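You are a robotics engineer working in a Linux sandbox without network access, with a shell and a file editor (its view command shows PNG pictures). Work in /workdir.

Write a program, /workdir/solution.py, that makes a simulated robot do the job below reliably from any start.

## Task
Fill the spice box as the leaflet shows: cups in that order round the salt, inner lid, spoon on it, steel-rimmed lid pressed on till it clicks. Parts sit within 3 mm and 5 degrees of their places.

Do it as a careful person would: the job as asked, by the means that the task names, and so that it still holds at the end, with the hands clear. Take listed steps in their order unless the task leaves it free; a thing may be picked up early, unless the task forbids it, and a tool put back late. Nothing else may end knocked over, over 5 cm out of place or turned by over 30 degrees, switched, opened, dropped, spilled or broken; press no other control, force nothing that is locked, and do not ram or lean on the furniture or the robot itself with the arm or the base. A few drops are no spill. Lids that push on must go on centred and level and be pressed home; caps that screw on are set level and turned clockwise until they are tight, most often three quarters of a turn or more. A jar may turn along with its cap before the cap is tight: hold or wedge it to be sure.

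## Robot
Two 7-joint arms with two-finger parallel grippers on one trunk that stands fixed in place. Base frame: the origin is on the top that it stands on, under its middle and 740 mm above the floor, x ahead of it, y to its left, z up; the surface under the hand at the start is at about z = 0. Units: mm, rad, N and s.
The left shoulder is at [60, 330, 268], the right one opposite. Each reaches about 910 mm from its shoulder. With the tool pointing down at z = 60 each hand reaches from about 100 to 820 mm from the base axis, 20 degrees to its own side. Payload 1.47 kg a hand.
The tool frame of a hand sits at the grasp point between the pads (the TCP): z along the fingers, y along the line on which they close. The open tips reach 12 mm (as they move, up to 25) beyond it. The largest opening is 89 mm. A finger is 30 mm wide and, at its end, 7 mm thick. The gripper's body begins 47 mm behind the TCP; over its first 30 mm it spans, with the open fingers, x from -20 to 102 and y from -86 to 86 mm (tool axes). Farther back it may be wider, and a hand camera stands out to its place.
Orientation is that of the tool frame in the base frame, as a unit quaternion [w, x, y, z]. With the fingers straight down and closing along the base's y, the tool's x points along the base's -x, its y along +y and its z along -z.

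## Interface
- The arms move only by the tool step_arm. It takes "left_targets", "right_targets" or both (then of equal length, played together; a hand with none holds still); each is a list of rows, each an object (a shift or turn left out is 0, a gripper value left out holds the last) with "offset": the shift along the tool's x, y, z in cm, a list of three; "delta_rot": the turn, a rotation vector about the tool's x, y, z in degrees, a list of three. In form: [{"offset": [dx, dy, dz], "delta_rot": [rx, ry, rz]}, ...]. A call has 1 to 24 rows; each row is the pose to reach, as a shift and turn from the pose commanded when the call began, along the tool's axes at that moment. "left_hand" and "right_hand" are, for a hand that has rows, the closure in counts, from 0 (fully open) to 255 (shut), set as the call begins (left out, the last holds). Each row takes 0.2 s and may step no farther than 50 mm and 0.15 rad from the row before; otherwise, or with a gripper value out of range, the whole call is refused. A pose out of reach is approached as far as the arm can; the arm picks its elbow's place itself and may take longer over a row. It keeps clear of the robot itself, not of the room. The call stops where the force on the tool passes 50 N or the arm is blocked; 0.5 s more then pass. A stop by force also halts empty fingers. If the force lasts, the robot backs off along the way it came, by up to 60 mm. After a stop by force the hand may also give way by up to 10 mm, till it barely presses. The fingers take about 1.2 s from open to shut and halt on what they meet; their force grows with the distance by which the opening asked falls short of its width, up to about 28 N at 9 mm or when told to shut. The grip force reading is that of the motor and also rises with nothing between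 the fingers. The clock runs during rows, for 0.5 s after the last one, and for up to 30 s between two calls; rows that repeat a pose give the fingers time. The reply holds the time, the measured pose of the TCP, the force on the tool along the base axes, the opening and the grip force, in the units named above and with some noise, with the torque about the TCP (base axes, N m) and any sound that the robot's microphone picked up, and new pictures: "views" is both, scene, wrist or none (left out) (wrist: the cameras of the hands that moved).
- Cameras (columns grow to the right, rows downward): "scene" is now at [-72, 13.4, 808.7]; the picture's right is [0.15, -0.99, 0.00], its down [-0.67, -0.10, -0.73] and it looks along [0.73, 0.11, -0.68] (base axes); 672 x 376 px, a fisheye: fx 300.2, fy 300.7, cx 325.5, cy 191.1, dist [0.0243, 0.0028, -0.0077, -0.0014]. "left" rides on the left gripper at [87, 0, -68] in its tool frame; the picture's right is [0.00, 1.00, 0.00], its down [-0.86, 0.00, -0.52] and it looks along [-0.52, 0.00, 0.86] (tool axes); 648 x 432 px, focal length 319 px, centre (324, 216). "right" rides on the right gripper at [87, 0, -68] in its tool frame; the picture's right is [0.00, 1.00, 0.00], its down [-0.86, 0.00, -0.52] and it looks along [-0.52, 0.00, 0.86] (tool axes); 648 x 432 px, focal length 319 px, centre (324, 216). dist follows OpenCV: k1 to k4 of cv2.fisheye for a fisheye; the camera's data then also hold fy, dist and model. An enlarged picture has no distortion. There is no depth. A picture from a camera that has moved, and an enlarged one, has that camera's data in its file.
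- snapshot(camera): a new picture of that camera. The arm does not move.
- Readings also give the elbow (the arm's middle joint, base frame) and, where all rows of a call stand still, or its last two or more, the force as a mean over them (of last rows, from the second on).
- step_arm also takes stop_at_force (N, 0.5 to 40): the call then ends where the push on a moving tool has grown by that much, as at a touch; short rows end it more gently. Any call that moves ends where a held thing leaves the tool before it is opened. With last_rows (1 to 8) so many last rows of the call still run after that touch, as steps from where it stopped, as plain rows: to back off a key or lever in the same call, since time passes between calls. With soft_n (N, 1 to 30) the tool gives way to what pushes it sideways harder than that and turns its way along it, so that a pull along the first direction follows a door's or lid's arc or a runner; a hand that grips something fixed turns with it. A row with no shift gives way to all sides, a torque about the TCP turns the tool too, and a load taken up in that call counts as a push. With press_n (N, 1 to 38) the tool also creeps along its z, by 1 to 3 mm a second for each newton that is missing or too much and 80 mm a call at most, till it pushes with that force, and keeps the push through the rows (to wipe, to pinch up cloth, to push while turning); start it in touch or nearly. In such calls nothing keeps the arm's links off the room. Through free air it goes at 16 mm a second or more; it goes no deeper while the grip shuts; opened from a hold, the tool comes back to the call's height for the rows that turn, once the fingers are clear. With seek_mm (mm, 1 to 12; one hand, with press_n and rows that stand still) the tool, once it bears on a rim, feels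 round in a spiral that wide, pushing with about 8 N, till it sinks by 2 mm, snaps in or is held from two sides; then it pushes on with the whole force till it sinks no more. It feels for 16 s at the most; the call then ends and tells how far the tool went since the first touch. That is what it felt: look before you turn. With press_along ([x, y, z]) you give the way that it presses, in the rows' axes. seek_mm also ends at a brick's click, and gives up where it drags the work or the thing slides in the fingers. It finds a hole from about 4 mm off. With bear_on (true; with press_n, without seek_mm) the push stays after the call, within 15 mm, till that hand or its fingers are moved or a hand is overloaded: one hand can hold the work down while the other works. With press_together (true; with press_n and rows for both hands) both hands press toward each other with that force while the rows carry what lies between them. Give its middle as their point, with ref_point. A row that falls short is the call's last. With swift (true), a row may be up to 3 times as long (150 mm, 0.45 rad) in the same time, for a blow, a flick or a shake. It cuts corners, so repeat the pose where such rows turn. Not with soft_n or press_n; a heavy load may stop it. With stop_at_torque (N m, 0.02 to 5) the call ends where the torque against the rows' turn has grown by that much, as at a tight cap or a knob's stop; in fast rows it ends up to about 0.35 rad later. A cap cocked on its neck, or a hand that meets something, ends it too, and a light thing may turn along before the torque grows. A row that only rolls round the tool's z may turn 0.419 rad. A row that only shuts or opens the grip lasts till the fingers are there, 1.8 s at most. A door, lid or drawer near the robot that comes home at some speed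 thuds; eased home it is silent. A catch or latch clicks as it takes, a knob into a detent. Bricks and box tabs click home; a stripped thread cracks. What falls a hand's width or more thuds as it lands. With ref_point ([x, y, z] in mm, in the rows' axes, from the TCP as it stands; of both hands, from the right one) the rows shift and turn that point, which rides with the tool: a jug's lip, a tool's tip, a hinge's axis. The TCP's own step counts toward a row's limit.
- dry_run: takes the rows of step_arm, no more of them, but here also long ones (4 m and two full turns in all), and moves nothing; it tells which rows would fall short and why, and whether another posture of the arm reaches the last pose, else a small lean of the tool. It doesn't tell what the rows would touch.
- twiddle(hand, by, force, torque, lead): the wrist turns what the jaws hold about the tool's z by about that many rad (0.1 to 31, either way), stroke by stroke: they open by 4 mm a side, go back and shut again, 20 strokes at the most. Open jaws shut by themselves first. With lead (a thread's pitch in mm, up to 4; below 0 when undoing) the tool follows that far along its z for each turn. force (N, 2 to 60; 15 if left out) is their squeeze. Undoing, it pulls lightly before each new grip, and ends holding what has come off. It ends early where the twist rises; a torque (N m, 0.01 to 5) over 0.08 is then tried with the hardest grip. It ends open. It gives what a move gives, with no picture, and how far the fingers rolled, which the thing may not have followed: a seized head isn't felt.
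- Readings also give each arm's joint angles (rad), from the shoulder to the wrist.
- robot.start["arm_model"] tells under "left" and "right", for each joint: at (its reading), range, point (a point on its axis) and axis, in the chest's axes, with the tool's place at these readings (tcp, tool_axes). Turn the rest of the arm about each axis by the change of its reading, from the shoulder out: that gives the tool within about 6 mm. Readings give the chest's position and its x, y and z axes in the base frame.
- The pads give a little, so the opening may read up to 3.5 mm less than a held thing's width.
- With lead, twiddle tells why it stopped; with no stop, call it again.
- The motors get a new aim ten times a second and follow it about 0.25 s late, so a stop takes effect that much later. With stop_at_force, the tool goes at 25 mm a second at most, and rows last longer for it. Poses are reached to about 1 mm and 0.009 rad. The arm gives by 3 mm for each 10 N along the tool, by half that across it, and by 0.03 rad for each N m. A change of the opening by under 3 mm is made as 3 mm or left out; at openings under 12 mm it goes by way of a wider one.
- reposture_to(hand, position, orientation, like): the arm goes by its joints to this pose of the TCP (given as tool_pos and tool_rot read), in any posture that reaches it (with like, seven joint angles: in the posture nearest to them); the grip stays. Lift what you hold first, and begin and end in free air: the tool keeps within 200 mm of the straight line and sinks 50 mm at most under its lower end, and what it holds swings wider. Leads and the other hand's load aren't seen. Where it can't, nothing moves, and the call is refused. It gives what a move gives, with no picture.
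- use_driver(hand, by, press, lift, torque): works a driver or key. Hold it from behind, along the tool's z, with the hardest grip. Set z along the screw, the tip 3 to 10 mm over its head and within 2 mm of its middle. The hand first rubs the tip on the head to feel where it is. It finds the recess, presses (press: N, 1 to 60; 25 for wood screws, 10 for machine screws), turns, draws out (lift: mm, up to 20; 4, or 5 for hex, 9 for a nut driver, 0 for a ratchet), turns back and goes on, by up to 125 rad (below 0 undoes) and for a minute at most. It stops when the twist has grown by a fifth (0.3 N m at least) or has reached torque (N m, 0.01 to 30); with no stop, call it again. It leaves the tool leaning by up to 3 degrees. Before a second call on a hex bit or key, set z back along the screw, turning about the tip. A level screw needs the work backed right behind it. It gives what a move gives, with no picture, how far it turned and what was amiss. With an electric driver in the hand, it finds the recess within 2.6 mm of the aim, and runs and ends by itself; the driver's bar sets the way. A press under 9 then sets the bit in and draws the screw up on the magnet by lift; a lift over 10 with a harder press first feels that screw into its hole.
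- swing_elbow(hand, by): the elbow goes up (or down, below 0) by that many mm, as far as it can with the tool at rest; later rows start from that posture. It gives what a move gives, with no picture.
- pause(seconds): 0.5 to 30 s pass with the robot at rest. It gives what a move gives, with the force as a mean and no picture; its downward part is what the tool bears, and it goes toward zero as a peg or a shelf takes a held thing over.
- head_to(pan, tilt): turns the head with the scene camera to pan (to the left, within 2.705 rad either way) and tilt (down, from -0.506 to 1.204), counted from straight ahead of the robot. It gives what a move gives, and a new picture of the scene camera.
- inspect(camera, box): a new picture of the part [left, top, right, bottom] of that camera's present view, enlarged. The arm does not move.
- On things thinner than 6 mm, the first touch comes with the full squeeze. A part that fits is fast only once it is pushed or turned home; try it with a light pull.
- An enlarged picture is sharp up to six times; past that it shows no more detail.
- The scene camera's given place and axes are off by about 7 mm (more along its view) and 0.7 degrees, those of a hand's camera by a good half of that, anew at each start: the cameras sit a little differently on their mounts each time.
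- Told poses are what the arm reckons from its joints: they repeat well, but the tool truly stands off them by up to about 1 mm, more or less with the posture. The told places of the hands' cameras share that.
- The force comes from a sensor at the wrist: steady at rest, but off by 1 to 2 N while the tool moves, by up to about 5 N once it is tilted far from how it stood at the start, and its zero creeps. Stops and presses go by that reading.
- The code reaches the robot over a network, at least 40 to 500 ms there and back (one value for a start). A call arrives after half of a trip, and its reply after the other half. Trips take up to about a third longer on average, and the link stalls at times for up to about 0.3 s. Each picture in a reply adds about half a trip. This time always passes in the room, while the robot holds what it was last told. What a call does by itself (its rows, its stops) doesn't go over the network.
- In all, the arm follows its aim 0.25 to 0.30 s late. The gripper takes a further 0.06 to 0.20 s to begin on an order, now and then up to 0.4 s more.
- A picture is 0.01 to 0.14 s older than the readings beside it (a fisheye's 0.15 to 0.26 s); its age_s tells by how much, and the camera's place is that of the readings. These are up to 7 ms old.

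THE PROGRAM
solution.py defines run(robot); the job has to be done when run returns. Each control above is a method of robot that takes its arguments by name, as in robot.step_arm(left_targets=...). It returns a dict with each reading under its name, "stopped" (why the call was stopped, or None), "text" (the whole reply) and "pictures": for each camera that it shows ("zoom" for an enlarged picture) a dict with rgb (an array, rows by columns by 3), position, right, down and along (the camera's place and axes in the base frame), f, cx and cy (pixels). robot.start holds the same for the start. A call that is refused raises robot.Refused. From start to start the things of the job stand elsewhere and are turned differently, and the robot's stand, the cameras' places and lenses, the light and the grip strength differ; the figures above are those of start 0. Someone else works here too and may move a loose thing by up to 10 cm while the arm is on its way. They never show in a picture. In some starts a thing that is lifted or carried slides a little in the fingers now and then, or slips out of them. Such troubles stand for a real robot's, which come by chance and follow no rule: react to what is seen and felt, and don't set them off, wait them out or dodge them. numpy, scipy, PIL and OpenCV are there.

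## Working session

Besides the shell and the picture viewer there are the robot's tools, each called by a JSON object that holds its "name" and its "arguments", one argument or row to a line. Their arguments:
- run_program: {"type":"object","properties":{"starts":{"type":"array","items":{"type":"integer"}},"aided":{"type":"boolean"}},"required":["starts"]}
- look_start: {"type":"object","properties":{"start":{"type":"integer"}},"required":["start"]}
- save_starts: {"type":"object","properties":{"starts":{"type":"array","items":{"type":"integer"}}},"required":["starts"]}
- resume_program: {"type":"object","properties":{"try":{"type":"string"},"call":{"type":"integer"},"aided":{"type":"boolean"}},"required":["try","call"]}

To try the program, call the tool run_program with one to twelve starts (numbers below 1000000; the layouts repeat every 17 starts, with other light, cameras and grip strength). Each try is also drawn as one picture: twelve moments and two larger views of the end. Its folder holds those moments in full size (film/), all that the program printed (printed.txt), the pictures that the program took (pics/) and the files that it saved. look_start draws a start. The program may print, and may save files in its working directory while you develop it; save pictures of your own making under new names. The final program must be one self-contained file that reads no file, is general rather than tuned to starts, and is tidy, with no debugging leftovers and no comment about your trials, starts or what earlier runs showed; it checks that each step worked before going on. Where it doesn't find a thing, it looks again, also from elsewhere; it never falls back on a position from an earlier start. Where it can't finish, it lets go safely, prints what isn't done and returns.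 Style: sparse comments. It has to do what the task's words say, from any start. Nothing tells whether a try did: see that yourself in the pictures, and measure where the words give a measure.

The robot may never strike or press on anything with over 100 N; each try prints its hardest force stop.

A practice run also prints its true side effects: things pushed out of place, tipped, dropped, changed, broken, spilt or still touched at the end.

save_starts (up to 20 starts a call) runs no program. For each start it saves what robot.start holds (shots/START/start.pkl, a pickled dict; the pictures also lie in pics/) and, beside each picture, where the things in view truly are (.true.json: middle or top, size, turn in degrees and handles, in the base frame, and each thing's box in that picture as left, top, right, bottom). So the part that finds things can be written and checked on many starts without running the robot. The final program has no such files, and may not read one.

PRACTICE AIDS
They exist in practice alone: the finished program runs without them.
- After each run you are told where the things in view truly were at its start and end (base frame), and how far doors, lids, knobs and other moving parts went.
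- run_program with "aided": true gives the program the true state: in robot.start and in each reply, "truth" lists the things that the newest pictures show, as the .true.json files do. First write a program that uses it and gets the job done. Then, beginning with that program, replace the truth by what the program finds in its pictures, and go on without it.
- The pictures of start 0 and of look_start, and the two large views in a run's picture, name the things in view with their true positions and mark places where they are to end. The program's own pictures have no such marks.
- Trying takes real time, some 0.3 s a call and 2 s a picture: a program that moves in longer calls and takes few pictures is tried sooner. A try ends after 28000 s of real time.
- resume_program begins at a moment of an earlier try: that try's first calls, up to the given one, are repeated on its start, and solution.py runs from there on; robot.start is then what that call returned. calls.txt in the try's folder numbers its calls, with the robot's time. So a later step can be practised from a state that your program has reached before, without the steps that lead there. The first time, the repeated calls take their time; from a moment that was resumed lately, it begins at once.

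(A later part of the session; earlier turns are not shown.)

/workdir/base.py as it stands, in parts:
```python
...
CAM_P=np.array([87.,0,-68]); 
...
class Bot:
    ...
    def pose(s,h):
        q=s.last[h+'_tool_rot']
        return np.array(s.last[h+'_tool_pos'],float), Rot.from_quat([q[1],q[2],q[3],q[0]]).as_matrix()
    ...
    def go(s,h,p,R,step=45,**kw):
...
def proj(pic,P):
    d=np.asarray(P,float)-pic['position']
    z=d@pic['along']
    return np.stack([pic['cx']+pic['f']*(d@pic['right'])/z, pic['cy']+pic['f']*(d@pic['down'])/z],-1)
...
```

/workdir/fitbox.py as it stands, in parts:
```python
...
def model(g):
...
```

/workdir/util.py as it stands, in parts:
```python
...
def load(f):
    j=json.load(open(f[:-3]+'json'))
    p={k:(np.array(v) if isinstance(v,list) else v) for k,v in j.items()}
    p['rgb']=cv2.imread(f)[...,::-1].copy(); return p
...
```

{"name": "run_program", "arguments": {
  "starts": [0],
  "aided": true
}}

```text
start 0: the program ran to its end; ended at 103 s after 67 calls; force stops 0; side effects: none; picture: runs/008_start0/film.png
truly, at the start (base frame, mm): round spice box middle [340.0, -50.0, 37.0], turned -90.0 degrees; turmeric cup middle [215.0, -207.0, 29.0], turned 28.0 degrees; mustard seed cup middle [156.0, -17.0, 17.0], turned -114.0 degrees; chilli powder cup middle [184.0, 297.0, 23.0], turned -128.0 degrees; urad dal cup middle [179.0, -331.0, 17.0], turned 117.0 degrees; cumin seed cup middle [500.0, 0.0, 29.0], turned -90.0 degrees; red lentil cup middle [237.0, 146.0, 29.0], turned 2.0 degrees; cardamom cup middle [495.0, -65.0, 29.0], turned -103.0 degrees; coriander seed cup middle [286.0, -295.0, 29.0], turned 171.0 degrees; salt cup middle [301.0, 358.0, 29.0], turned 158.0 degrees; flat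 inner lid middle [420.0, 195.0, 22.0], turned -90.0 degrees; brass spice spoon middle [308.0, -428.0, 26.0], turned -90.0 degrees; deep window lid middle [485.0, -332.0, 36.0], turned 22.0 degrees; spice box leaflet middle [646.0, 161.0, 133.0], turned -90.0 degrees; blue work board middle [370.0, -50.0, 10.0], turned -90.0 degrees
truly, at the end (base frame, mm): round spice box middle [340.0, -50.0, 37.0], turned -90.0 degrees; turmeric cup middle [215.0, -207.0, 29.0], turned 28.0 degrees; mustard seed cup middle [156.0, -17.0, 17.0], turned -114.0 degrees; chilli powder cup middle [184.0, 297.0, 23.0], turned -128.0 degrees; urad dal cup middle [179.0, -331.0, 17.0], turned 117.0 degrees; cumin seed cup middle [500.0, 0.0, 29.0], turned -90.0 degrees; red lentil cup middle [237.0, 146.0, 29.0], turned 2.0 degrees; cardamom cup middle [495.0, -65.0, 29.0], turned -103.0 degrees; coriander seed cup middle [286.0, -295.0, 29.0], turned 171.0 degrees; salt cup middle [301.0, 358.0, 29.0], turned 158.0 degrees; flat inner lid middle [420.0, 195.0, 22.0], turned -90.0 degrees; brass spice spoon middle [308.0, -428.0, 26.0], turned -90.0 degrees; deep window lid middle [485.0, -332.0, 36.0], turned 22.0 degrees; blue work board middle [370.0, -50.0, 10.0], turned -90.0 degrees; spice box leaflet middle [646.0, 161.0, 133.0], turned -90.0 degrees
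tip 88.7 [310.9, -214.8, 24.4] [0.6, -0.1, 0.3] True
tip 62.9 [309.7, -215.1, 32.7] [-0.3, -0.2, 0.5] True
tip 44.1 [309.9, -214.9, 35.8] [-0.3, -0.3, 0.6] True
tip 18.8 [310.2, -215.4, 37.6] [-0.3, 0.3, 0.4] True
tip 6.1 [310.1, -215.4, 36.9] [-0.1, 0.1, 0.5] True
78 1 44.1 [340.6, 19.6, 77.9] [0.3, -0.8, 0.0] True [340.0, -50.0, 37.0]
78 -1 44.1 [339.9, -119.4, 78.3] [0.0, -0.1, -0.2] True [340.0, -50.0, 37.0]
72 1 44.1 [339.8, 14.0, 72.9] [0.1, -0.6, 0.0] True [340.0, -50.0, 37.0]
72 -1 44.1 [339.9, -113.8, 72.6] [-0.3, 0.3, 0.1] True [340.0, -50.0, 37.0]
67 1 44.1 [340.3, 14.2, 66.5] [-0.2, -0.6, 0.0] True [340.0, -50.0, 37.0]
67 -1 44.1 [340.2, -113.8, 67.0] [-0.3, 0.7, 0.1] True [340.0, -50.0, 37.0]
62 1 44.1 [340.0, 14.0, 61.8] [0.2, -1.0, 0.3] True [340.0, -50.0, 37.0]
62 -1 44.1 [340.1, -113.7, 62.4] [0.5, 0.6, 0.4] True [340.0, -50.0, 37.0]
57 1 44.1 [339.5, 13.9, 57.3] [0.4, -0.5, 0.2] True [340.0, -50.0, 37.0]
57 -1 44.1 [340.2, -113.7, 57.9] [0.1, 0.8, -0.2] True [340.0, -50.0, 37.0]
```

```bash
cd /workdir
mkdir -p src; cat > src/a_head.py <<'E'
"""Fill the spice box: nine cups, inner lid, spoon, outer lid. Lengths in mm, angles in degrees."""
import cv2
import numpy as np
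from scipy.ndimage import gaussian_filter, gaussian_filter1d, map_coordinates, maximum_filter
from scipy.optimize import least_squares, linear_sum_assignment
from scipy.spatial.transform import Rotation

UP = np.array([0.0, 0.0, 1.0])


class Trouble(Exception):
    """A step did not work out."""


def unit(v):
    return v / np.maximum(np.linalg.norm(v, axis=-1, keepdims=True), 1e-12)


def heading(angle):
    a = np.radians(angle)
    return np.stack([np.cos(a), np.sin(a), 0 * a], -1)


def bearing(v):
    return np.degrees(np.arctan2(v[..., 1], v[..., 0]))


def wrap(angle, period=360.0):
    return (angle + period / 2) % period - period / 2


def turn(vector):
    return Rotation.from_rotvec(vector, degrees=True).as_matrix()


def turn_of(rot):
    return Rotation.from_matrix(rot).as_rotvec(degrees=True)


def between(a, b):
    return np.degrees(np.arccos(np.clip(np.sum(unit(a) * unit(b), -1), -1, 1)))


def flat(v):
    return np.linalg.norm(np.asarray(v)[..., :2], axis=-1)


def tool_frame(side, pitch=0.0):
    """Fingers down and the camera toward `side`; a positive pitch lifts the camera's side."""
    x = heading(side)
    return np.column_stack([x, np.cross(-UP, x), -UP]) @ turn([0, pitch, 0])
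E
cat > src/b_arm.py <<'E'


# ---------------------------------------------------------------- arms

def tip_reach(opening):
    return np.interp(opening, [0, 19, 32, 44, 54, 63, 76, 89], [24.8, 25.4, 25.0, 23.8, 22.4, 20.7, 17.2, 12.4])


class Kinematics:
    def __init__(self, model, chest, chest_axes):
        rot = np.array(chest_axes).T
        self.points = np.array(model['point']) @ rot.T + chest
        self.axes = unit(np.array(model['axis']) @ rot.T)
        self.tcp = rot @ model['tcp'] + chest
        self.rot = rot @ np.array(model['tool_axes']).T
        self.at = np.array(model['at'])
        self.low, self.high = np.array(model['range']).T
        self.shoulder = self.points[0]
        self.skew = np.cross(np.eye(3)[None], self.axes[:, None])

    def forward(self, q):
        """Joint places, joint axes and tool poses for a batch of postures."""
        rot, shift = np.tile(np.eye(3), (len(q), 1, 1)), np.zeros((len(q), 3))
        points, axes = [], []
        for i, k in enumerate(self.skew):
            points.append(rot @ self.points[i] + shift)
            axes.append(rot @ self.axes[i])
            a = (q[:, i] - self.at[i])[:, None, None]
            rot = rot @ (np.eye(3) + np.sin(a) * k + (1 - np.cos(a)) * (k @ k))
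            shift = points[-1] - rot @ self.points[i]
        return np.stack(points, 1), np.stack(axes, 1), rot @ self.tcp + shift, rot @ self.rot

    def solve(self, pos, rot, q, rounds=30):
        """Postures near q that reach the poses, and which of them do."""
        q = q.copy()
        low, high = self.low + 0.06, self.high - 0.06
        for i in range(rounds):
            points, axes, tcp, now = self.forward(q)
            spin = Rotation.from_matrix(rot @ now.transpose(0, 2, 1)).as_rotvec()
            error = np.concatenate([(pos - tcp) / 300, spin], 1)
            size = np.linalg.norm(error, axis=1)
            if size.max() < 0.002:
                break
            jac = np.concatenate([np.cross(axes, tcp[:, None] - points) / 300, axes], 2)
            room = np.minimum(q - low, high - q)
            weighted = jac * np.clip(room / 0.4, 0.03, 1)[..., None]
            gram = jac.transpose(0, 2, 1) @ weighted + 5e-4 * np.eye(6)
            error /= np.maximum(1, size / 0.5)[:, None]
            q = np.clip(q + (weighted @ np.linalg.solve(gram, error[..., None]))[..., 0], low, high)
        return q, size < 0.004

    def postures(self, pos, rot, flipped=False):
        """Elbow-up postures for a batch of poses; the flipped wrist works close to the arm's own foot."""
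        sense = np.sign(self.axes[0, 2])
        wrist = pos - 240 * rot[:, :, 2] - self.shoulder
        q = np.tile([0, -0.3, 0, 2.7, 2.7, -0.8, 0] if flipped else [0, -0.2, 0, 2.1, 0, 1.1, 0], (len(pos), 1))
        q[:, 0] = sense * np.radians(bearing(wrist))
        roll = sense * np.radians(bearing(wrist) - bearing(rot[:, :, 0]))
        q[:, 4] *= np.where(roll < 0, -1, 1)
        q[:, 6] = np.clip(roll - q[:, 4], -2.8, 2.8)
        return self.solve(pos, rot, q)

    def strain(self, q):
        room = np.minimum(q - self.low, self.high - q)
        return (np.clip(1 - room / 0.5, 0, 1) ** 2).sum(1) + np.clip(-q[:, 1] - 0.8, 0, 2) + 0.15 * abs(q[:, 4])

    def links(self, q):
        """Balls (x, y, z, radius) along the column, upper arm, forearm, wrist and hand."""
        points, _, tcp, rot = self.forward(q)
        foot = points[:, 0] * [1, 1, 0]
        chain = [(foot, points[:, 0], 5, 56), (points[:, 0], points[:, 3], 4, 62), (points[:, 3], points[:, 5], 5, 54),
                 (points[:, 6] - 90 * rot[:, :, 2], tcp - 80 * rot[:, :, 2], 4, 50)]
        balls = [np.c_[a + (b - a) * t, np.full(len(q), r)] for a, b, n, r in chain for t in np.linspace(0, 1, n)]
        for ball in ([82, 0, -70, 30], [0, 55, -55, 26], [0, -55, -55, 26], [0, 0, -10, 30]):
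            balls.append(np.c_[tcp + rot @ ball[:3], np.full(len(q), ball[3])])
        return np.stack(balls, 1)
E
cat > test_k.py <<'E'
exec(open('src/a_head.py').read()); exec(open('src/b_arm.py').read())
import pickle,time
np.set_printoptions(precision=2,suppress=True,linewidth=150)
st=pickle.load(open('shots/0/start.pkl','rb'))
print([k for k in st])
K={h:Kinematics(st['arm_model'][h],np.array([0,0,268.]),np.eye(3)) for h in ('left','right')}
print(tool_frame(180), tool_frame(0,31)@[-0.5168,0,0.8561], tool_frame(0,-31)@[-0.5168,0,0.8561])
for h,s in (('left',1),('right',-1)):
  for p in ([340,s*50,100],[170,s*400,60]):
    rots=np.array([tool_frame(a) for a in range(0,360,45)]); pos=np.tile(p,(8,1)).astype(float)
    for fl in (False,True):
        t=time.time(); q,ok=K[h].postures(pos,rots,fl); print(h,p,fl,time.time()-t,ok.astype(int)); print(q[ok][:3])
E
python3 test_k.py
```

```text
['stopped', 'text', 't', 'left_tool_pos', 'left_tool_rot', 'left_wrist_force', 'left_torque', 'left_grip_width', 'left_gripper_force', 'left_joint angles', 'left_elbow', 'right_tool_pos', 'right_tool_rot', 'right_wrist_force', 'right_torque', 'right_grip_width', 'right_gripper_force', 'right_joint angles', 'right_elbow', 'chest position', 'chest axes', 'head pan, tilt', 'pictures', 'arm_model']
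[[-1.  0.  0.]
 [ 0.  1.  0.]
 [ 0.  0. -1.]] [-0.  0. -1.] [-0.88  0.   -0.47]
left [340, 50, 100] False 0.004983186721801758 [1 1 1 1 1 1 1 1]
[[ 0.79 -0.03 -0.    2.49  0.    0.69  0.79]
 [ 0.79 -0.03 -0.    2.49  0.    0.69  1.57]
 [ 0.79 -0.03 -0.    2.49  0.    0.69  2.36]]
left [340, 50, 100] True 0.0016274452209472656 [1 1 1 1 1 1 1 1]
[[ 0.57  0.42  0.27  1.89  2.99 -0.85 -2.22]
 [ 0.57  0.42  0.27  1.89  2.99 -0.85 -1.43]
 [ 0.57  0.42  0.27  1.89  2.99 -0.85 -0.65]]
left [170, 400, 60] False 0.006715059280395508 [0 0 0 0 0 0 0 0]
[]
left [170, 400, 60] True 0.0011069774627685547 [1 1 1 1 1 1 1 1]
[[-0.9  -0.3   0.25  2.91 -2.99 -0.53  2.35]
 [-0.23 -0.3  -0.25  2.91  2.99 -0.53 -2.7 ]
 [-0.23 -0.3  -0.25  2.91  2.99 -0.53 -1.92]]
right [340, -50, 100] False 0.002877950668334961 [1 1 1 1 1 1 1 1]
[[ 0.79 -0.03  0.    2.49 -0.    0.69  0.79]
 [ 0.79 -0.03  0.    2.49 -0.    0.69  0.  ]
 [ 0.79 -0.03  0.    2.49 -0.    0.69 -0.79]]
right [340, -50, 100] True 0.0015518665313720703 [1 1 1 1 1 1 1 1]
[[ 0.57  0.42  0.27  1.89  2.99 -0.85 -2.22]
 [ 0.56  0.42  0.29  1.89  2.99 -0.85 -2.99]
 [ 1.    0.42 -0.27  1.89 -2.99 -0.85  2.22]]
right [170, -400, 60] False 0.006621122360229492 [0 0 0 0 0 0 0 0]
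[]
right [170, -400, 60] True 0.0011112689971923828 [1 1 1 1 1 1 1 1]
[[-0.9  -0.3   0.25  2.91 -2.99 -0.53  2.35]
 [-0.9  -0.3   0.25  2.91 -2.99 -0.53  1.57]
 [-0.9  -0.3   0.25  2.91 -2.99 -0.53  0.78]]
```

```bash
cd /workdir; cat base.py src/a_head.py src/b_arm.py | sed '/^"""Fill/d' > solution.py; cat >> solution.py <<'E'
def quat(R):
    q=Rot.from_matrix(R).as_quat(); return [float(q[3]),float(q[0]),float(q[1]),float(q[2])]
def run(robot):
    b=Bot(robot); st=robot.start
    K={h:Kinematics(st['arm_model'][h],np.array(st['chest position']),np.array(st['chest axes'])) for h in ('left','right')}
    T={}
    def note(r):
        for t in r.get('truth',[]): T[t['name']]=t
    note(st)
    def goto(h,p,R):
        p=np.array(p,float)
        q,ok=K[h].postures(p[None],R[None]); assert ok[0]
        b.last=robot.reposture_to(hand=h,position=list(map(float,p)),orientation=quat(R),like=list(map(float,q[0])))
    def snap(h):
        r=robot.snapshot(camera=h); note(r); return r['pictures'][h]
    def zoom(h,box):
        return robot.inspect(camera=h,box=[int(v) for v in box])['pictures']['zoom']
    for h,s in (('left',1),('right',-1)):
        p,R=b.pose(h)
        if p[2]<320: b.go(h,[p[0],p[1],330],R)
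    goto('right',[250,-500,330],tool_frame(-45))
    out=dict(survey=[],cups=[],calib=[],start={k:v for k,v in st.items() if k!='pictures'})
    for h,s in (('left',1),('right',-1)):
        done=set()
        for cam,side in (([350,s*220,480],-s*90),([350,s*340,480],s*90)):
            R=tool_frame(side,31); goto(h,cam-R@CAM_P,R)
            pic=snap(h); out['survey'].append((h,b.pose(h),pic))
            for n,t in list(T.items()):
                u=proj(pic,t['centre'])
                if n not in done and ('cup' in n) and t['centre'][1]*s>0 and 40<u[0]<608 and 25<u[1]<255:
                    done.add(n); out['cups'].append((h,n,zoom(h,[u[0]-54,u[1]-36,u[0]+54,u[1]+36] if u[1]>36 and 54<u[0]<594 else [u[0]-36,u[1]-24,u[0]+36,u[1]+24])))
        c=np.array(T['round spice box']['centre'])*[1,1,0]+[0,0,50]
        az=bearing(c-K[h].shoulder)
        for side,pitch,off in ((az+110,5,0),(az,20,30),(az-110,5,0)):
            R=tool_frame(side,pitch); goto(h,c-260*R@[-0.5168,0,0.8561]-R@CAM_P+off*R[:,0],R)
            out['calib'].append((h,b.pose(h),snap(h)))
        goto(h,[250,s*500,330],tool_frame(s*45))
    out['truth']=T
    pickle.dump(out,open('data.pkl','wb'))
E
```

```text
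(no output)
```

{"name": "run_program", "arguments": {
  "starts": [16,13,15],
  "aided": true
}}

```text
start 16: the program ran to its end; ended at 51 s after 31 calls; force stops 0; side effects: none; picture: runs/009_start16/film.png
truly, at the start (base frame, mm): round spice box middle [340.0, -50.0, 37.0], turned -90.0 degrees; turmeric cup middle [247.0, -411.0, 29.0], turned -100.0 degrees; mustard seed cup middle [162.0, 376.0, 20.0], turned 80.0 degrees; chilli powder cup middle [166.0, -205.0, 17.0], turned 21.0 degrees; urad dal cup middle [223.0, -518.0, 20.0], turned 174.0 degrees; cumin seed cup middle [500.0, 0.0, 29.0], turned -90.0 degrees; red lentil cup middle [299.0, 398.0, 22.0], turned -15.0 degrees; cardamom cup middle [509.0, -134.0, 29.0], turned 93.0 degrees; coriander seed cup middle [213.0, -301.0, 29.0], turned 64.0 degrees; salt cup middle [165.0, 207.0, 17.0], turned -169.0 degrees; flat inner lid middle [420.0, 195.0, 22.0], turned -90.0 degrees; brass spice spoon middle [308.0, -428.0, 26.0], turned -90.0 degrees; deep window lid middle [482.0, -354.0, 36.0], turned 127.0 degrees; spice box leaflet middle [645.0, 150.0, 133.0], turned -90.0 degrees; blue work board middle [370.0, -50.0, 10.0], turned -90.0 degrees
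truly, at the end (base frame, mm): round spice box middle [340.0, -50.0, 37.0], turned -90.0 degrees; turmeric cup middle [247.0, -411.0, 29.0], turned -100.0 degrees; chilli powder cup middle [166.0, -205.0, 17.0], turned 21.0 degrees; urad dal cup middle [223.0, -518.0, 20.0], turned 174.0 degrees; cumin seed cup middle [500.0, 0.0, 29.0], turned -90.0 degrees; red lentil cup middle [299.0, 398.0, 22.0], turned -15.0 degrees; cardamom cup middle [509.0, -134.0, 29.0], turned 93.0 degrees; coriander seed cup middle [213.0, -301.0, 29.0], turned 64.0 degrees; salt cup middle [165.0, 207.0, 17.0], turned -169.0 degrees; flat inner lid middle [420.0, 195.0, 22.0], turned -90.0 degrees; brass spice spoon middle [308.0, -428.0, 26.0], turned -90.0 degrees; deep window lid middle [482.0, -354.0, 36.0], turned 127.0 degrees

start 13: the program ran to its end; ended at 54 s after 32 calls; force stops 0; side effects: none; picture: runs/009_start13/film.png
truly, at the start (base frame, mm): round spice box middle [340.0, -50.0, 37.0], turned -90.0 degrees; turmeric cup middle [207.0, -241.0, 29.0], turned -62.0 degrees; mustard seed cup middle [180.0, 20.0, 22.0], turned 163.0 degrees; chilli powder cup middle [171.0, 179.0, 17.0], turned -46.0 degrees; urad dal cup middle [170.0, -329.0, 17.0], turned 114.0 degrees; cumin seed cup middle [500.0, 0.0, 29.0], turned -90.0 degrees; red lentil cup middle [277.0, 181.0, 29.0], turned 145.0 degrees; cardamom cup middle [532.0, -157.0, 29.0], turned 159.0 degrees; coriander seed cup middle [168.0, -118.0, 17.0], turned -171.0 degrees; salt cup middle [221.0, 372.0, 29.0], turned 87.0 degrees; flat inner lid middle [420.0, 195.0, 22.0], turned -90.0 degrees; deep window lid middle [495.0, -348.0, 36.0], turned 174.0 degrees;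 spice box leaflet middle [645.0, 150.0, 133.0], turned -90.0 degrees; blue work board middle [370.0, -50.0, 10.0], turned -90.0 degrees
truly, at the end (base frame, mm): round spice box middle [340.0, -50.0, 37.0], turned -90.0 degrees; turmeric cup middle [207.0, -241.0, 29.0], turned -62.0 degrees; mustard seed cup middle [180.0, 20.0, 22.0], turned 163.0 degrees; chilli powder cup middle [171.0, 179.0, 17.0], turned -46.0 degrees; urad dal cup middle [170.0, -329.0, 17.0], turned 114.0 degrees; cumin seed cup middle [500.0, 0.0, 29.0], turned -90.0 degrees; red lentil cup middle [277.0, 181.0, 29.0], turned 145.0 degrees; cardamom cup middle [532.0, -157.0, 29.0], turned 159.0 degrees; coriander seed cup middle [168.0, -118.0, 17.0], turned -171.0 degrees; salt cup middle [221.0, 372.0, 29.0], turned 87.0 degrees; flat inner lid middle [420.0, 195.0, 22.0], turned -90.0 degrees; brass spice spoon middle [308.0, -428.0, 26.0], turned -90.0 degrees; deep window lid middle [495.0, -348.0, 36.0], turned 174.0 degrees

start 15: the program ran to its end; ended at 45 s after 32 calls; force stops 0; side effects: none; picture: runs/009_start15/film.png
truly, at the start (base frame, mm): round spice box middle [340.0, 50.0, 37.0], turned -90.0 degrees; turmeric cup middle [173.0, -248.0, 17.0], turned 176.0 degrees; mustard seed cup middle [156.0, 248.0, 17.0], turned -20.0 degrees; chilli powder cup middle [181.0, 3.0, 17.0], turned 169.0 degrees; urad dal cup middle [147.0, -81.0, 17.0], turned -93.0 degrees; cumin seed cup middle [494.0, 132.0, 29.0], turned 119.0 degrees; red lentil cup middle [147.0, 106.0, 17.0], turned -19.0 degrees; cardamom cup middle [559.0, -38.0, 22.0], turned 94.0 degrees; coriander seed cup middle [186.0, -362.0, 23.0], turned -78.0 degrees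; salt cup middle [316.0, 450.0, 29.0], turned -69.0 degrees; flat inner lid middle [420.0, 295.0, 22.0], turned -90.0 degrees; brass spice spoon middle [308.0, -328.0, 26.0], turned -90.0 degrees; deep window lid middle [506.0, -223.0, 36.0], turned 52.0 degrees; blue work board middle [370.0, 50.0, 10.0], turned -90.0 degrees; spice box leaflet middle [647.0, 247.0, 133.0], turned -89.0 degrees
truly, at the end (base frame, mm): round spice box middle [340.0, 50.0, 37.0], turned -90.0 degrees; turmeric cup middle [173.0, -248.0, 17.0], turned 176.0 degrees; mustard seed cup middle [156.0, 248.0, 17.0], turned -20.0 degrees; chilli powder cup middle [181.0, 3.0, 17.0], turned 169.0 degrees; urad dal cup middle [147.0, -81.0, 17.0], turned -93.0 degrees; cumin seed cup middle [494.0, 132.0, 29.0], turned 119.0 degrees; red lentil cup middle [147.0, 106.0, 17.0], turned -19.0 degrees; cardamom cup middle [559.0, -38.0, 22.0], turned 94.0 degrees; coriander seed cup middle [186.0, -362.0, 23.0], turned -78.0 degrees; salt cup middle [316.0, 450.0, 29.0], turned -69.0 degrees; flat inner lid middle [420.0, 295.0, 22.0], turned -90.0 degrees; brass spice spoon middle [308.0, -328.0, 26.0], turned -90.0 degrees; deep window lid middle [506.0, -223.0, 36.0], turned 52.0 degrees
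```

```bash
cd /workdir; ls runs; ls -la --time-style=full-iso runs/*/data.pkl
```

```text
002_start1
003_start0
004_start0
005_start0
006_start0
007_start5
008_start0
009_start13
009_start15
009_start16
-rw-r--r-- 1 agent agent 15132846 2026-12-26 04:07:58.941884968 +0000 runs/009_start13/data.pkl
-rw-r--r-- 1 agent agent 15973135 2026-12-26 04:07:52.377884691 +0000 runs/009_start15/data.pkl
-rw-r--r-- 1 agent agent 15132963 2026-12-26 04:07:55.573884826 +0000 runs/009_start16/data.pkl
```

{"name": "run_program", "arguments": {
  "starts": [0,1,2,3,4,6,7,9,11,12,33,50],
  "aided": true
}}

```text
start 0: the program ran to its end; ended at 49 s after 32 calls; force stops 0; side effects: none; picture: runs/010_start0/film.png
truly, at the start (base frame, mm): round spice box middle [340.0, -50.0, 37.0], turned -90.0 degrees; turmeric cup middle [215.0, -207.0, 29.0], turned 28.0 degrees; mustard seed cup middle [156.0, -17.0, 17.0], turned -114.0 degrees; chilli powder cup middle [184.0, 297.0, 23.0], turned -128.0 degrees; urad dal cup middle [179.0, -331.0, 17.0], turned 117.0 degrees; cumin seed cup middle [500.0, 0.0, 29.0], turned -90.0 degrees; red lentil cup middle [237.0, 146.0, 29.0], turned 2.0 degrees; cardamom cup middle [495.0, -65.0, 29.0], turned -103.0 degrees; coriander seed cup middle [286.0, -295.0, 29.0], turned 171.0 degrees; salt cup middle [301.0, 358.0, 29.0], turned 158.0 degrees; flat inner lid middle [420.0, 195.0, 22.0], turned -90.0 degrees; brass spice spoon middle [308.0, -428.0, 26.0], turned -90.0 degrees; deep window lid middle [485.0, -332.0, 36.0], turned 22.0 degrees; spice box leaflet middle [646.0, 161.0, 133.0], turned -90.0 degrees; blue work board middle [370.0, -50.0, 10.0], turned -90.0 degrees
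truly, at the end (base frame, mm): round spice box middle [340.0, -50.0, 37.0], turned -90.0 degrees; turmeric cup middle [215.0, -207.0, 29.0], turned 28.0 degrees; mustard seed cup middle [156.0, -17.0, 17.0], turned -114.0 degrees; chilli powder cup middle [184.0, 297.0, 23.0], turned -128.0 degrees; urad dal cup middle [179.0, -331.0, 17.0], turned 117.0 degrees; cumin seed cup middle [500.0, 0.0, 29.0], turned -90.0 degrees; red lentil cup middle [237.0, 146.0, 29.0], turned 2.0 degrees; cardamom cup middle [495.0, -65.0, 29.0], turned -103.0 degrees; coriander seed cup middle [286.0, -295.0, 29.0], turned 171.0 degrees; salt cup middle [301.0, 358.0, 29.0], turned 158.0 degrees; flat inner lid middle [420.0, 195.0, 22.0], turned -90.0 degrees; brass spice spoon middle [308.0, -428.0, 26.0], turned -90.0 degrees; deep window lid middle [485.0, -332.0, 36.0], turned 22.0 degrees

start 1: the program ran to its end; ended at 55 s after 33 calls; force stops 0; side effects: none; picture: runs/010_start1/film.png
truly, at the start (base frame, mm): round spice box middle [340.0, -150.0, 37.0], turned -90.0 degrees; turmeric cup middle [217.0, -576.0, 29.0], turned -70.0 degrees; mustard seed cup middle [215.0, 215.0, 29.0], turned 87.0 degrees; chilli powder cup middle [254.0, 79.0, 29.0], turned -96.0 degrees; cumin seed cup middle [484.0, -52.0, 29.0], turned 168.0 degrees; red lentil cup middle [172.0, 15.0, 17.0], turned -103.0 degrees; cardamom cup middle [509.0, -192.0, 29.0], turned 73.0 degrees; coriander seed cup middle [152.0, -238.0, 17.0], turned -83.0 degrees; salt cup middle [233.0, 294.0, 25.0], turned 171.0 degrees; flat inner lid middle [420.0, 95.0, 22.0], turned -90.0 degrees; brass spice spoon middle [308.0, -528.0, 26.0], turned -90.0 degrees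; deep window lid middle [480.0, -381.0, 36.0], turned 90.0 degrees; spice box leaflet middle [645.0, 50.0, 133.0], turned -90.0 degrees; blue work board middle [370.0, -150.0, 10.0], turned -90.0 degrees
truly, at the end (base frame, mm): round spice box middle [340.0, -150.0, 37.0], turned -90.0 degrees; turmeric cup middle [217.0, -576.0, 29.0], turned -70.0 degrees; mustard seed cup middle [215.0, 215.0, 29.0], turned 87.0 degrees; chilli powder cup middle [254.0, 79.0, 29.0], turned -96.0 degrees; urad dal cup middle [157.0, -410.0, 17.0], turned 5.0 degrees; cumin seed cup middle [484.0, -52.0, 29.0], turned 168.0 degrees; red lentil cup middle [172.0, 15.0, 17.0], turned -103.0 degrees; cardamom cup middle [509.0, -192.0, 29.0], turned 73.0 degrees; coriander seed cup middle [152.0, -238.0, 17.0], turned -83.0 degrees; salt cup middle [233.0, 294.0, 25.0], turned 171.0 degrees; flat inner lid middle [420.0, 95.0, 22.0], turned -90.0 degrees; brass spice spoon middle [308.0, -528.0, 26.0], turned -90.0 degrees; deep window lid middle [480.0, -381.0, 36.0], turned 90.0 degrees

start 2: the program ran to its end; ended at 61 s after 32 calls; force stops 0; side effects: none; picture: runs/010_start2/film.png
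truly, at the start (base frame, mm): round spice box middle [340.0, -50.0, 37.0], turned -90.0 degrees; turmeric cup middle [174.0, -294.0, 17.0], turned 2.0 degrees; mustard seed cup middle [174.0, 172.0, 17.0], turned 60.0 degrees; chilli powder cup middle [181.0, 40.0, 22.0], turned 101.0 degrees; urad dal cup middle [166.0, -415.0, 17.0], turned 98.0 degrees; cumin seed cup middle [489.0, 14.0, 29.0], turned 14.0 degrees; red lentil cup middle [272.0, 277.0, 29.0], turned 138.0 degrees; cardamom cup middle [559.0, -147.0, 22.0], turned -172.0 degrees; coriander seed cup middle [185.0, -102.0, 23.0], turned 37.0 degrees; salt cup middle [217.0, 378.0, 29.0], turned -173.0 degrees; flat inner lid middle [420.0, 195.0, 22.0], turned -90.0 degrees; brass spice spoon middle [308.0, -428.0, 26.0], turned -90.0 degrees; deep window lid middle [425.0, -295.0, 36.0], turned -90.0 degrees; spice box leaflet middle [645.0, 150.0, 133.0], turned -90.0 degrees; blue work board middle [370.0, -50.0, 10.0], turned -90.0 degrees
truly, at the end (base frame, mm): round spice box middle [340.0, -50.0, 37.0], turned -90.0 degrees; turmeric cup middle [174.0, -294.0, 17.0], turned 2.0 degrees; mustard seed cup middle [174.0, 172.0, 17.0], turned 60.0 degrees; chilli powder cup middle [181.0, 40.0, 22.0], turned 101.0 degrees; urad dal cup middle [166.0, -415.0, 17.0], turned 98.0 degrees; cumin seed cup middle [489.0, 14.0, 29.0], turned 14.0 degrees; red lentil cup middle [272.0, 277.0, 29.0], turned 138.0 degrees; cardamom cup middle [559.0, -147.0, 22.0], turned -172.0 degrees; coriander seed cup middle [185.0, -102.0, 23.0], turned 37.0 degrees; salt cup middle [217.0, 378.0, 29.0], turned -173.0 degrees; flat inner lid middle [420.0, 195.0, 22.0], turned -90.0 degrees; brass spice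 spoon middle [308.0, -428.0, 26.0], turned -90.0 degrees; deep window lid middle [425.0, -295.0, 36.0], turned -90.0 degrees

start 3: the program ran to its end; ended at 45 s after 32 calls; force stops 0; side effects: none; picture: runs/010_start3/film.png
truly, at the start (base frame, mm): round spice box middle [340.0, -100.0, 37.0], turned -90.0 degrees; turmeric cup middle [207.0, -265.0, 29.0], turned 122.0 degrees; mustard seed cup middle [254.0, 164.0, 29.0], turned 150.0 degrees; chilli powder cup middle [181.0, 49.0, 22.0], turned -77.0 degrees; urad dal cup middle [209.0, -494.0, 29.0], turned -113.0 degrees; cumin seed cup middle [500.0, -50.0, 29.0], turned -90.0 degrees; red lentil cup middle [256.0, 294.0, 29.0], turned 72.0 degrees; cardamom cup middle [500.0, -150.0, 29.0], turned -90.0 degrees; coriander seed cup middle [159.0, -99.0, 17.0], turned -79.0 degrees; salt cup middle [167.0, 148.0, 17.0], turned 5.0 degrees; flat inner lid middle [432.0, 202.0, 22.0], turned 93.0 degrees; brass spice spoon middle [308.0, -478.0, 26.0], turned -90.0 degrees; deep window lid middle [505.0, -379.0, 36.0], turned -47.0 degrees; blue work board middle [370.0, -100.0, 10.0], turned -90.0 degrees; spice box leaflet middle [645.0, 100.0, 133.0], turned -90.0 degrees
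truly, at the end (base frame, mm): round spice box middle [340.0, -100.0, 37.0], turned -90.0 degrees; turmeric cup middle [207.0, -265.0, 29.0], turned 122.0 degrees; mustard seed cup middle [254.0, 164.0, 29.0], turned 150.0 degrees; chilli powder cup middle [181.0, 49.0, 22.0], turned -77.0 degrees; urad dal cup middle [209.0, -494.0, 29.0], turned -113.0 degrees; cumin seed cup middle [500.0, -50.0, 29.0], turned -90.0 degrees; red lentil cup middle [256.0, 294.0, 29.0], turned 72.0 degrees; cardamom cup middle [500.0, -150.0, 29.0], turned -90.0 degrees; coriander seed cup middle [159.0, -99.0, 17.0], turned -79.0 degrees; salt cup middle [167.0, 148.0, 17.0], turned 5.0 degrees; flat inner lid middle [432.0, 202.0, 22.0], turned 93.0 degrees; brass spice spoon middle [308.0, -478.0, 26.0], turned -90.0 degrees; deep window lid middle [505.0, -379.0, 36.0], turned -47.0 degrees

start 4: the program ran to its end; ended at 53 s after 33 calls; force stops 0; side effects: none; picture: runs/010_start4/film.png
truly, at the start (base frame, mm): round spice box middle [340.0, -150.0, 37.0], turned -90.0 degrees; turmeric cup middle [176.0, -184.0, 17.0], turned 45.0 degrees; mustard seed cup middle [146.0, -32.0, 17.0], turned -105.0 degrees; chilli powder cup middle [150.0, 70.0, 17.0], turned 136.0 degrees; urad dal cup middle [205.0, -569.0, 29.0], turned -128.0 degrees; cumin seed cup middle [486.0, -63.0, 29.0], turned -108.0 degrees; red lentil cup middle [244.0, 152.0, 29.0], turned -172.0 degrees; cardamom cup middle [520.0, -244.0, 29.0], turned 52.0 degrees; salt cup middle [294.0, 295.0, 24.0], turned -134.0 degrees; flat inner lid middle [420.0, 95.0, 22.0], turned -90.0 degrees; brass spice spoon middle [308.0, -528.0, 26.0], turned -90.0 degrees;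 deep window lid middle [468.0, -434.0, 36.0], turned 102.0 degrees; blue work board middle [370.0, -150.0, 10.0], turned -90.0 degrees; spice box leaflet middle [645.0, 50.0, 133.0], turned -90.0 degrees
truly, at the end (base frame, mm): round spice box middle [340.0, -150.0, 37.0], turned -90.0 degrees; turmeric cup middle [176.0, -184.0, 17.0], turned 45.0 degrees; mustard seed cup middle [146.0, -32.0, 17.0], turned -105.0 degrees; chilli powder cup middle [150.0, 70.0, 17.0], turned 136.0 degrees; urad dal cup middle [205.0, -569.0, 29.0], turned -128.0 degrees; cumin seed cup middle [486.0, -63.0, 29.0], turned -108.0 degrees; red lentil cup middle [244.0, 152.0, 29.0], turned -172.0 degrees; cardamom cup middle [520.0, -244.0, 29.0], turned 52.0 degrees; coriander seed cup middle [164.0, -442.0, 17.0], turned -36.0 degrees; salt cup middle [294.0, 295.0, 24.0], turned -134.0 degrees; flat inner lid middle [420.0, 95.0, 22.0], turned -90.0 degrees; brass spice spoon middle [308.0, -528.0, 26.0], turned -90.0 degrees; deep window lid middle [468.0, -434.0, 36.0], turned 102.0 degrees

start 6: the program ran to its end; ended at 50 s after 33 calls; force stops 0; side effects: none; picture: runs/010_start6/film.png
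truly, at the start (base frame, mm): round spice box middle [352.0, -67.0, 37.0], turned 178.0 degrees; turmeric cup middle [170.0, -33.0, 17.0], turned -96.0 degrees; mustard seed cup middle [176.0, 137.0, 17.0], turned 31.0 degrees; chilli powder cup middle [147.0, 260.0, 17.0], turned -15.0 degrees; urad dal cup middle [153.0, -204.0, 17.0], turned -93.0 degrees; cumin seed cup middle [500.0, 0.0, 29.0], turned -90.0 degrees; red lentil cup middle [242.0, 78.0, 29.0], turned -3.0 degrees; cardamom cup middle [503.0, -175.0, 29.0], turned -174.0 degrees; coriander seed cup middle [212.0, -304.0, 29.0], turned -173.0 degrees; salt cup middle [318.0, 368.0, 29.0], turned 34.0 degrees; flat inner lid middle [420.0, 195.0, 22.0], turned -90.0 degrees; brass spice spoon middle [308.0, -428.0, 26.0], turned -90.0 degrees; deep window lid middle [486.0, -364.0, 36.0], turned 28.0 degrees; blue work board middle [370.0, -50.0, 10.0], turned -90.0 degrees; spice box leaflet middle [645.0, 150.0, 133.0], turned -90.0 degrees
truly, at the end (base frame, mm): round spice box middle [352.0, -67.0, 37.0], turned 178.0 degrees; turmeric cup middle [170.0, -33.0, 17.0], turned -96.0 degrees; mustard seed cup middle [176.0, 137.0, 17.0], turned 31.0 degrees; chilli powder cup middle [147.0, 260.0, 17.0], turned -15.0 degrees; urad dal cup middle [153.0, -204.0, 17.0], turned -93.0 degrees; cumin seed cup middle [500.0, 0.0, 29.0], turned -90.0 degrees; red lentil cup middle [242.0, 78.0, 29.0], turned -3.0 degrees; cardamom cup middle [503.0, -175.0, 29.0], turned -174.0 degrees; coriander seed cup middle [212.0, -304.0, 29.0], turned -173.0 degrees; salt cup middle [318.0, 368.0, 29.0], turned 34.0 degrees; flat inner lid middle [420.0, 195.0, 22.0], turned -90.0 degrees; brass spice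 spoon middle [308.0, -428.0, 26.0], turned -90.0 degrees; deep window lid middle [486.0, -364.0, 36.0], turned 28.0 degrees

start 7: the program ran to its end; ended at 56 s after 34 calls; force stops 0; side effects: none; picture: runs/010_start7/film.png
truly, at the start (base frame, mm): round spice box middle [340.0, -150.0, 37.0], turned -90.0 degrees; mustard seed cup middle [151.0, 74.0, 17.0], turned -4.0 degrees; chilli powder cup middle [204.0, 167.0, 29.0], turned -158.0 degrees; urad dal cup middle [250.0, -420.0, 29.0], turned 67.0 degrees; cumin seed cup middle [500.0, -100.0, 29.0], turned -90.0 degrees; red lentil cup middle [180.0, -71.0, 22.0], turned 100.0 degrees; cardamom cup middle [461.0, -313.0, 29.0], turned 102.0 degrees; coriander seed cup middle [245.0, -343.0, 29.0], turned 170.0 degrees; salt cup middle [259.0, 266.0, 29.0], turned 145.0 degrees; flat inner lid middle [420.0, 95.0, 22.0], turned -90.0 degrees; brass spice spoon middle [308.0, -528.0, 26.0], turned -90.0 degrees; deep window lid middle [446.0, -494.0, 36.0], turned -1.0 degrees; blue work board middle [370.0, -150.0, 10.0], turned -90.0 degrees; spice box leaflet middle [645.0, 50.0, 133.0], turned -90.0 degrees
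truly, at the end (base frame, mm): round spice box middle [340.0, -150.0, 37.0], turned -90.0 degrees; turmeric cup middle [148.0, -433.0, 17.0], turned 106.0 degrees; mustard seed cup middle [151.0, 74.0, 17.0], turned -4.0 degrees; chilli powder cup middle [204.0, 167.0, 29.0], turned -158.0 degrees; urad dal cup middle [250.0, -420.0, 29.0], turned 67.0 degrees; cumin seed cup middle [500.0, -100.0, 29.0], turned -90.0 degrees; red lentil cup middle [180.0, -71.0, 22.0], turned 100.0 degrees; cardamom cup middle [461.0, -313.0, 29.0], turned 102.0 degrees; coriander seed cup middle [245.0, -343.0, 29.0], turned 170.0 degrees; salt cup middle [259.0, 266.0, 29.0], turned 145.0 degrees; flat inner lid middle [420.0, 95.0, 22.0], turned -90.0 degrees; brass spice spoon middle [308.0, -528.0, 26.0], turned -90.0 degrees; deep window lid middle [446.0, -494.0, 36.0], turned -1.0 degrees

start 9: the program ran to its end; ended at 59 s after 32 calls; force stops 0; side effects: none; picture: runs/010_start9/film.png
truly, at the start (base frame, mm): round spice box middle [340.0, 150.0, 37.0], turned -90.0 degrees; turmeric cup middle [175.0, 195.0, 17.0], turned 102.0 degrees; chilli powder cup middle [258.0, 318.0, 29.0], turned 115.0 degrees; urad dal cup middle [210.0, -206.0, 29.0], turned -68.0 degrees; cumin seed cup middle [494.0, 218.0, 29.0], turned -54.0 degrees; red lentil cup middle [169.0, 67.0, 17.0], turned 21.0 degrees; cardamom cup middle [505.0, 47.0, 29.0], turned -106.0 degrees; coriander seed cup middle [148.0, -86.0, 17.0], turned -130.0 degrees; salt cup middle [242.0, 546.0, 29.0], turned 140.0 degrees; flat inner lid middle [417.0, 426.0, 22.0], turned -2.0 degrees; brass spice spoon middle [308.0, -228.0, 26.0], turned -90.0 degrees; deep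 window lid middle [500.0, -152.0, 36.0], turned 86.0 degrees; blue work board middle [370.0, 150.0, 10.0], turned -90.0 degrees; spice box leaflet middle [648.0, 354.0, 133.0], turned -90.0 degrees
truly, at the end (base frame, mm): round spice box middle [340.0, 150.0, 37.0], turned -90.0 degrees; turmeric cup middle [175.0, 195.0, 17.0], turned 102.0 degrees; mustard seed cup middle [166.0, 385.0, 17.0], turned 71.0 degrees; chilli powder cup middle [258.0, 318.0, 29.0], turned 115.0 degrees; urad dal cup middle [210.0, -206.0, 29.0], turned -68.0 degrees; cumin seed cup middle [494.0, 218.0, 29.0], turned -54.0 degrees; red lentil cup middle [169.0, 67.0, 17.0], turned 21.0 degrees; cardamom cup middle [505.0, 47.0, 29.0], turned -106.0 degrees; coriander seed cup middle [148.0, -86.0, 17.0], turned -130.0 degrees; salt cup middle [242.0, 546.0, 29.0], turned 140.0 degrees; flat inner lid middle [417.0, 426.0, 22.0], turned -2.0 degrees; brass spice spoon middle [308.0, -228.0, 26.0], turned -90.0 degrees; deep window lid middle [500.0, -152.0, 36.0], turned 86.0 degrees

start 11: the program ran to its end; ended at 49 s after 33 calls; force stops 0; side effects: none; picture: runs/010_start11/film.png
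truly, at the start (base frame, mm): round spice box middle [340.0, -150.0, 37.0], turned -90.0 degrees; turmeric cup middle [180.0, -154.0, 22.0], turned -58.0 degrees; mustard seed cup middle [149.0, 122.0, 17.0], turned -26.0 degrees; chilli powder cup middle [164.0, 213.0, 17.0], turned -29.0 degrees; urad dal cup middle [213.0, -565.0, 29.0], turned 141.0 degrees; cumin seed cup middle [506.0, -60.0, 29.0], turned -95.0 degrees; red lentil cup middle [170.0, -32.0, 17.0], turned 57.0 degrees; cardamom cup middle [490.0, -168.0, 29.0], turned 85.0 degrees; coriander seed cup middle [218.0, -455.0, 29.0], turned -180.0 degrees; salt cup middle [246.0, 254.0, 29.0], turned 12.0 degrees; flat inner lid middle [420.0, 95.0, 22.0], turned -90.0 degrees; brass spice spoon middle [308.0, -528.0, 26.0], turned -90.0 degrees; deep window lid middle [489.0, -469.0, 36.0], turned -63.0 degrees; spice box leaflet middle [645.0, 50.0, 133.0], turned -90.0 degrees; blue work board middle [370.0, -150.0, 10.0], turned -90.0 degrees
truly, at the end (base frame, mm): round spice box middle [340.0, -150.0, 37.0], turned -90.0 degrees; turmeric cup middle [180.0, -154.0, 22.0], turned -58.0 degrees; mustard seed cup middle [149.0, 122.0, 17.0], turned -26.0 degrees; chilli powder cup middle [164.0, 213.0, 17.0], turned -29.0 degrees; urad dal cup middle [213.0, -565.0, 29.0], turned 141.0 degrees; cumin seed cup middle [506.0, -60.0, 29.0], turned -95.0 degrees; red lentil cup middle [170.0, -32.0, 17.0], turned 57.0 degrees; cardamom cup middle [490.0, -168.0, 29.0], turned 85.0 degrees; coriander seed cup middle [218.0, -455.0, 29.0], turned -180.0 degrees; salt cup middle [246.0, 254.0, 29.0], turned 12.0 degrees; flat inner lid middle [420.0, 95.0, 22.0], turned -90.0 degrees; brass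 spice spoon middle [308.0, -528.0, 26.0], turned -90.0 degrees; deep window lid middle [489.0, -469.0, 36.0], turned -63.0 degrees

start 12: the program ran to its end; ended at 48 s after 33 calls; force stops 0; side effects: none; picture: runs/010_start12/film.png
truly, at the start (base frame, mm): round spice box middle [340.0, -50.0, 37.0], turned -90.0 degrees; turmeric cup middle [246.0, -307.0, 29.0], turned 113.0 degrees; mustard seed cup middle [246.0, 325.0, 29.0], turned 68.0 degrees; chilli powder cup middle [179.0, 15.0, 22.0], turned 180.0 degrees; urad dal cup middle [173.0, -278.0, 17.0], turned 63.0 degrees; cumin seed cup middle [487.0, 42.0, 29.0], turned 6.0 degrees; red lentil cup middle [160.0, 74.0, 17.0], turned -81.0 degrees; cardamom cup middle [492.0, -59.0, 29.0], turned 84.0 degrees; coriander seed cup middle [177.0, -424.0, 17.0], turned -144.0 degrees; salt cup middle [153.0, 193.0, 17.0], turned 88.0 degrees; flat inner lid middle [420.0, 195.0, 22.0], turned -90.0 degrees; brass spice spoon middle [308.0, -428.0, 26.0], turned -90.0 degrees; deep window lid middle [462.0, -393.0, 36.0], turned 11.0 degrees; spice box leaflet middle [645.0, 150.0, 133.0], turned -90.0 degrees; blue work board middle [370.0, -50.0, 10.0], turned -90.0 degrees
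truly, at the end (base frame, mm): round spice box middle [340.0, -50.0, 37.0], turned -90.0 degrees; turmeric cup middle [246.0, -307.0, 29.0], turned 113.0 degrees; mustard seed cup middle [246.0, 325.0, 29.0], turned 68.0 degrees; chilli powder cup middle [179.0, 15.0, 22.0], turned 180.0 degrees; urad dal cup middle [173.0, -278.0, 17.0], turned 63.0 degrees; cumin seed cup middle [487.0, 42.0, 29.0], turned 6.0 degrees; red lentil cup middle [160.0, 74.0, 17.0], turned -81.0 degrees; cardamom cup middle [492.0, -59.0, 29.0], turned 84.0 degrees; coriander seed cup middle [177.0, -424.0, 17.0], turned -144.0 degrees; salt cup middle [153.0, 193.0, 17.0], turned 88.0 degrees; flat inner lid middle [420.0, 195.0, 22.0], turned -90.0 degrees; brass spice spoon middle [308.0, -428.0, 26.0], turned -90.0 degrees; deep window lid middle [462.0, -393.0, 36.0], turned 11.0 degrees

start 33: the program ran to its end; ended at 47 s after 32 calls; force stops 0; side effects: none; picture: runs/010_start33/film.png
truly, at the start (base frame, mm): round spice box middle [340.0, -50.0, 37.0], turned -90.0 degrees; turmeric cup middle [247.0, -411.0, 29.0], turned -100.0 degrees; mustard seed cup middle [162.0, 376.0, 20.0], turned 80.0 degrees; chilli powder cup middle [166.0, -205.0, 17.0], turned 21.0 degrees; urad dal cup middle [223.0, -518.0, 20.0], turned 174.0 degrees; cumin seed cup middle [500.0, 0.0, 29.0], turned -90.0 degrees; red lentil cup middle [299.0, 398.0, 22.0], turned -15.0 degrees; cardamom cup middle [509.0, -134.0, 29.0], turned 93.0 degrees; coriander seed cup middle [213.0, -301.0, 29.0], turned 64.0 degrees; salt cup middle [165.0, 207.0, 17.0], turned -169.0 degrees; flat inner lid middle [420.0, 195.0, 22.0], turned -90.0 degrees; brass spice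 spoon middle [308.0, -428.0, 26.0], turned -90.0 degrees; deep window lid middle [482.0, -354.0, 36.0], turned 127.0 degrees; blue work board middle [370.0, -50.0, 10.0], turned -90.0 degrees; spice box leaflet middle [645.0, 150.0, 133.0], turned -90.0 degrees
truly, at the end (base frame, mm): round spice box middle [340.0, -50.0, 37.0], turned -90.0 degrees; turmeric cup middle [247.0, -411.0, 29.0], turned -100.0 degrees; mustard seed cup middle [162.0, 376.0, 20.0], turned 80.0 degrees; chilli powder cup middle [166.0, -205.0, 17.0], turned 21.0 degrees; urad dal cup middle [223.0, -518.0, 20.0], turned 174.0 degrees; cumin seed cup middle [500.0, 0.0, 29.0], turned -90.0 degrees; red lentil cup middle [299.0, 398.0, 22.0], turned -15.0 degrees; cardamom cup middle [509.0, -134.0, 29.0], turned 93.0 degrees; coriander seed cup middle [213.0, -301.0, 29.0], turned 64.0 degrees; salt cup middle [165.0, 207.0, 17.0], turned -169.0 degrees; flat inner lid middle [420.0, 195.0, 22.0], turned -90.0 degrees; brass spice spoon middle [308.0, -428.0, 26.0], turned -90.0 degrees; deep window lid middle [482.0, -354.0, 36.0], turned 127.0 degrees

start 50: the program ran to its end; ended at 60 s after 33 calls; force stops 0; side effects: none; picture: runs/010_start50/film.png
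truly, at the start (base frame, mm): round spice box middle [340.0, -50.0, 37.0], turned -90.0 degrees; turmeric cup middle [247.0, -411.0, 29.0], turned -100.0 degrees; mustard seed cup middle [162.0, 376.0, 20.0], turned 80.0 degrees; chilli powder cup middle [166.0, -205.0, 17.0], turned 21.0 degrees; urad dal cup middle [223.0, -518.0, 20.0], turned 174.0 degrees; cumin seed cup middle [500.0, 0.0, 29.0], turned -90.0 degrees; red lentil cup middle [299.0, 398.0, 22.0], turned -15.0 degrees; cardamom cup middle [509.0, -134.0, 29.0], turned 93.0 degrees; coriander seed cup middle [213.0, -301.0, 29.0], turned 64.0 degrees; salt cup middle [165.0, 207.0, 17.0], turned -169.0 degrees; flat inner lid middle [420.0, 195.0, 22.0], turned -90.0 degrees; brass spice spoon middle [308.0, -428.0, 26.0], turned -90.0 degrees; deep window lid middle [482.0, -354.0, 36.0], turned 127.0 degrees; blue work board middle [370.0, -50.0, 10.0], turned -90.0 degrees; spice box leaflet middle [645.0, 150.0, 133.0], turned -90.0 degrees
truly, at the end (base frame, mm): round spice box middle [340.0, -50.0, 37.0], turned -90.0 degrees; turmeric cup middle [247.0, -411.0, 29.0], turned -100.0 degrees; chilli powder cup middle [166.0, -205.0, 17.0], turned 21.0 degrees; urad dal cup middle [223.0, -518.0, 20.0], turned 174.0 degrees; cumin seed cup middle [500.0, 0.0, 29.0], turned -90.0 degrees; red lentil cup middle [299.0, 398.0, 22.0], turned -15.0 degrees; cardamom cup middle [509.0, -134.0, 29.0], turned 93.0 degrees; coriander seed cup middle [213.0, -301.0, 29.0], turned 64.0 degrees; salt cup middle [165.0, 207.0, 17.0], turned -169.0 degrees; flat inner lid middle [420.0, 195.0, 22.0], turned -90.0 degrees; brass spice spoon middle [308.0, -428.0, 26.0], turned -90.0 degrees;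 deep window lid middle [482.0, -354.0, 36.0], turned 127.0 degrees
```

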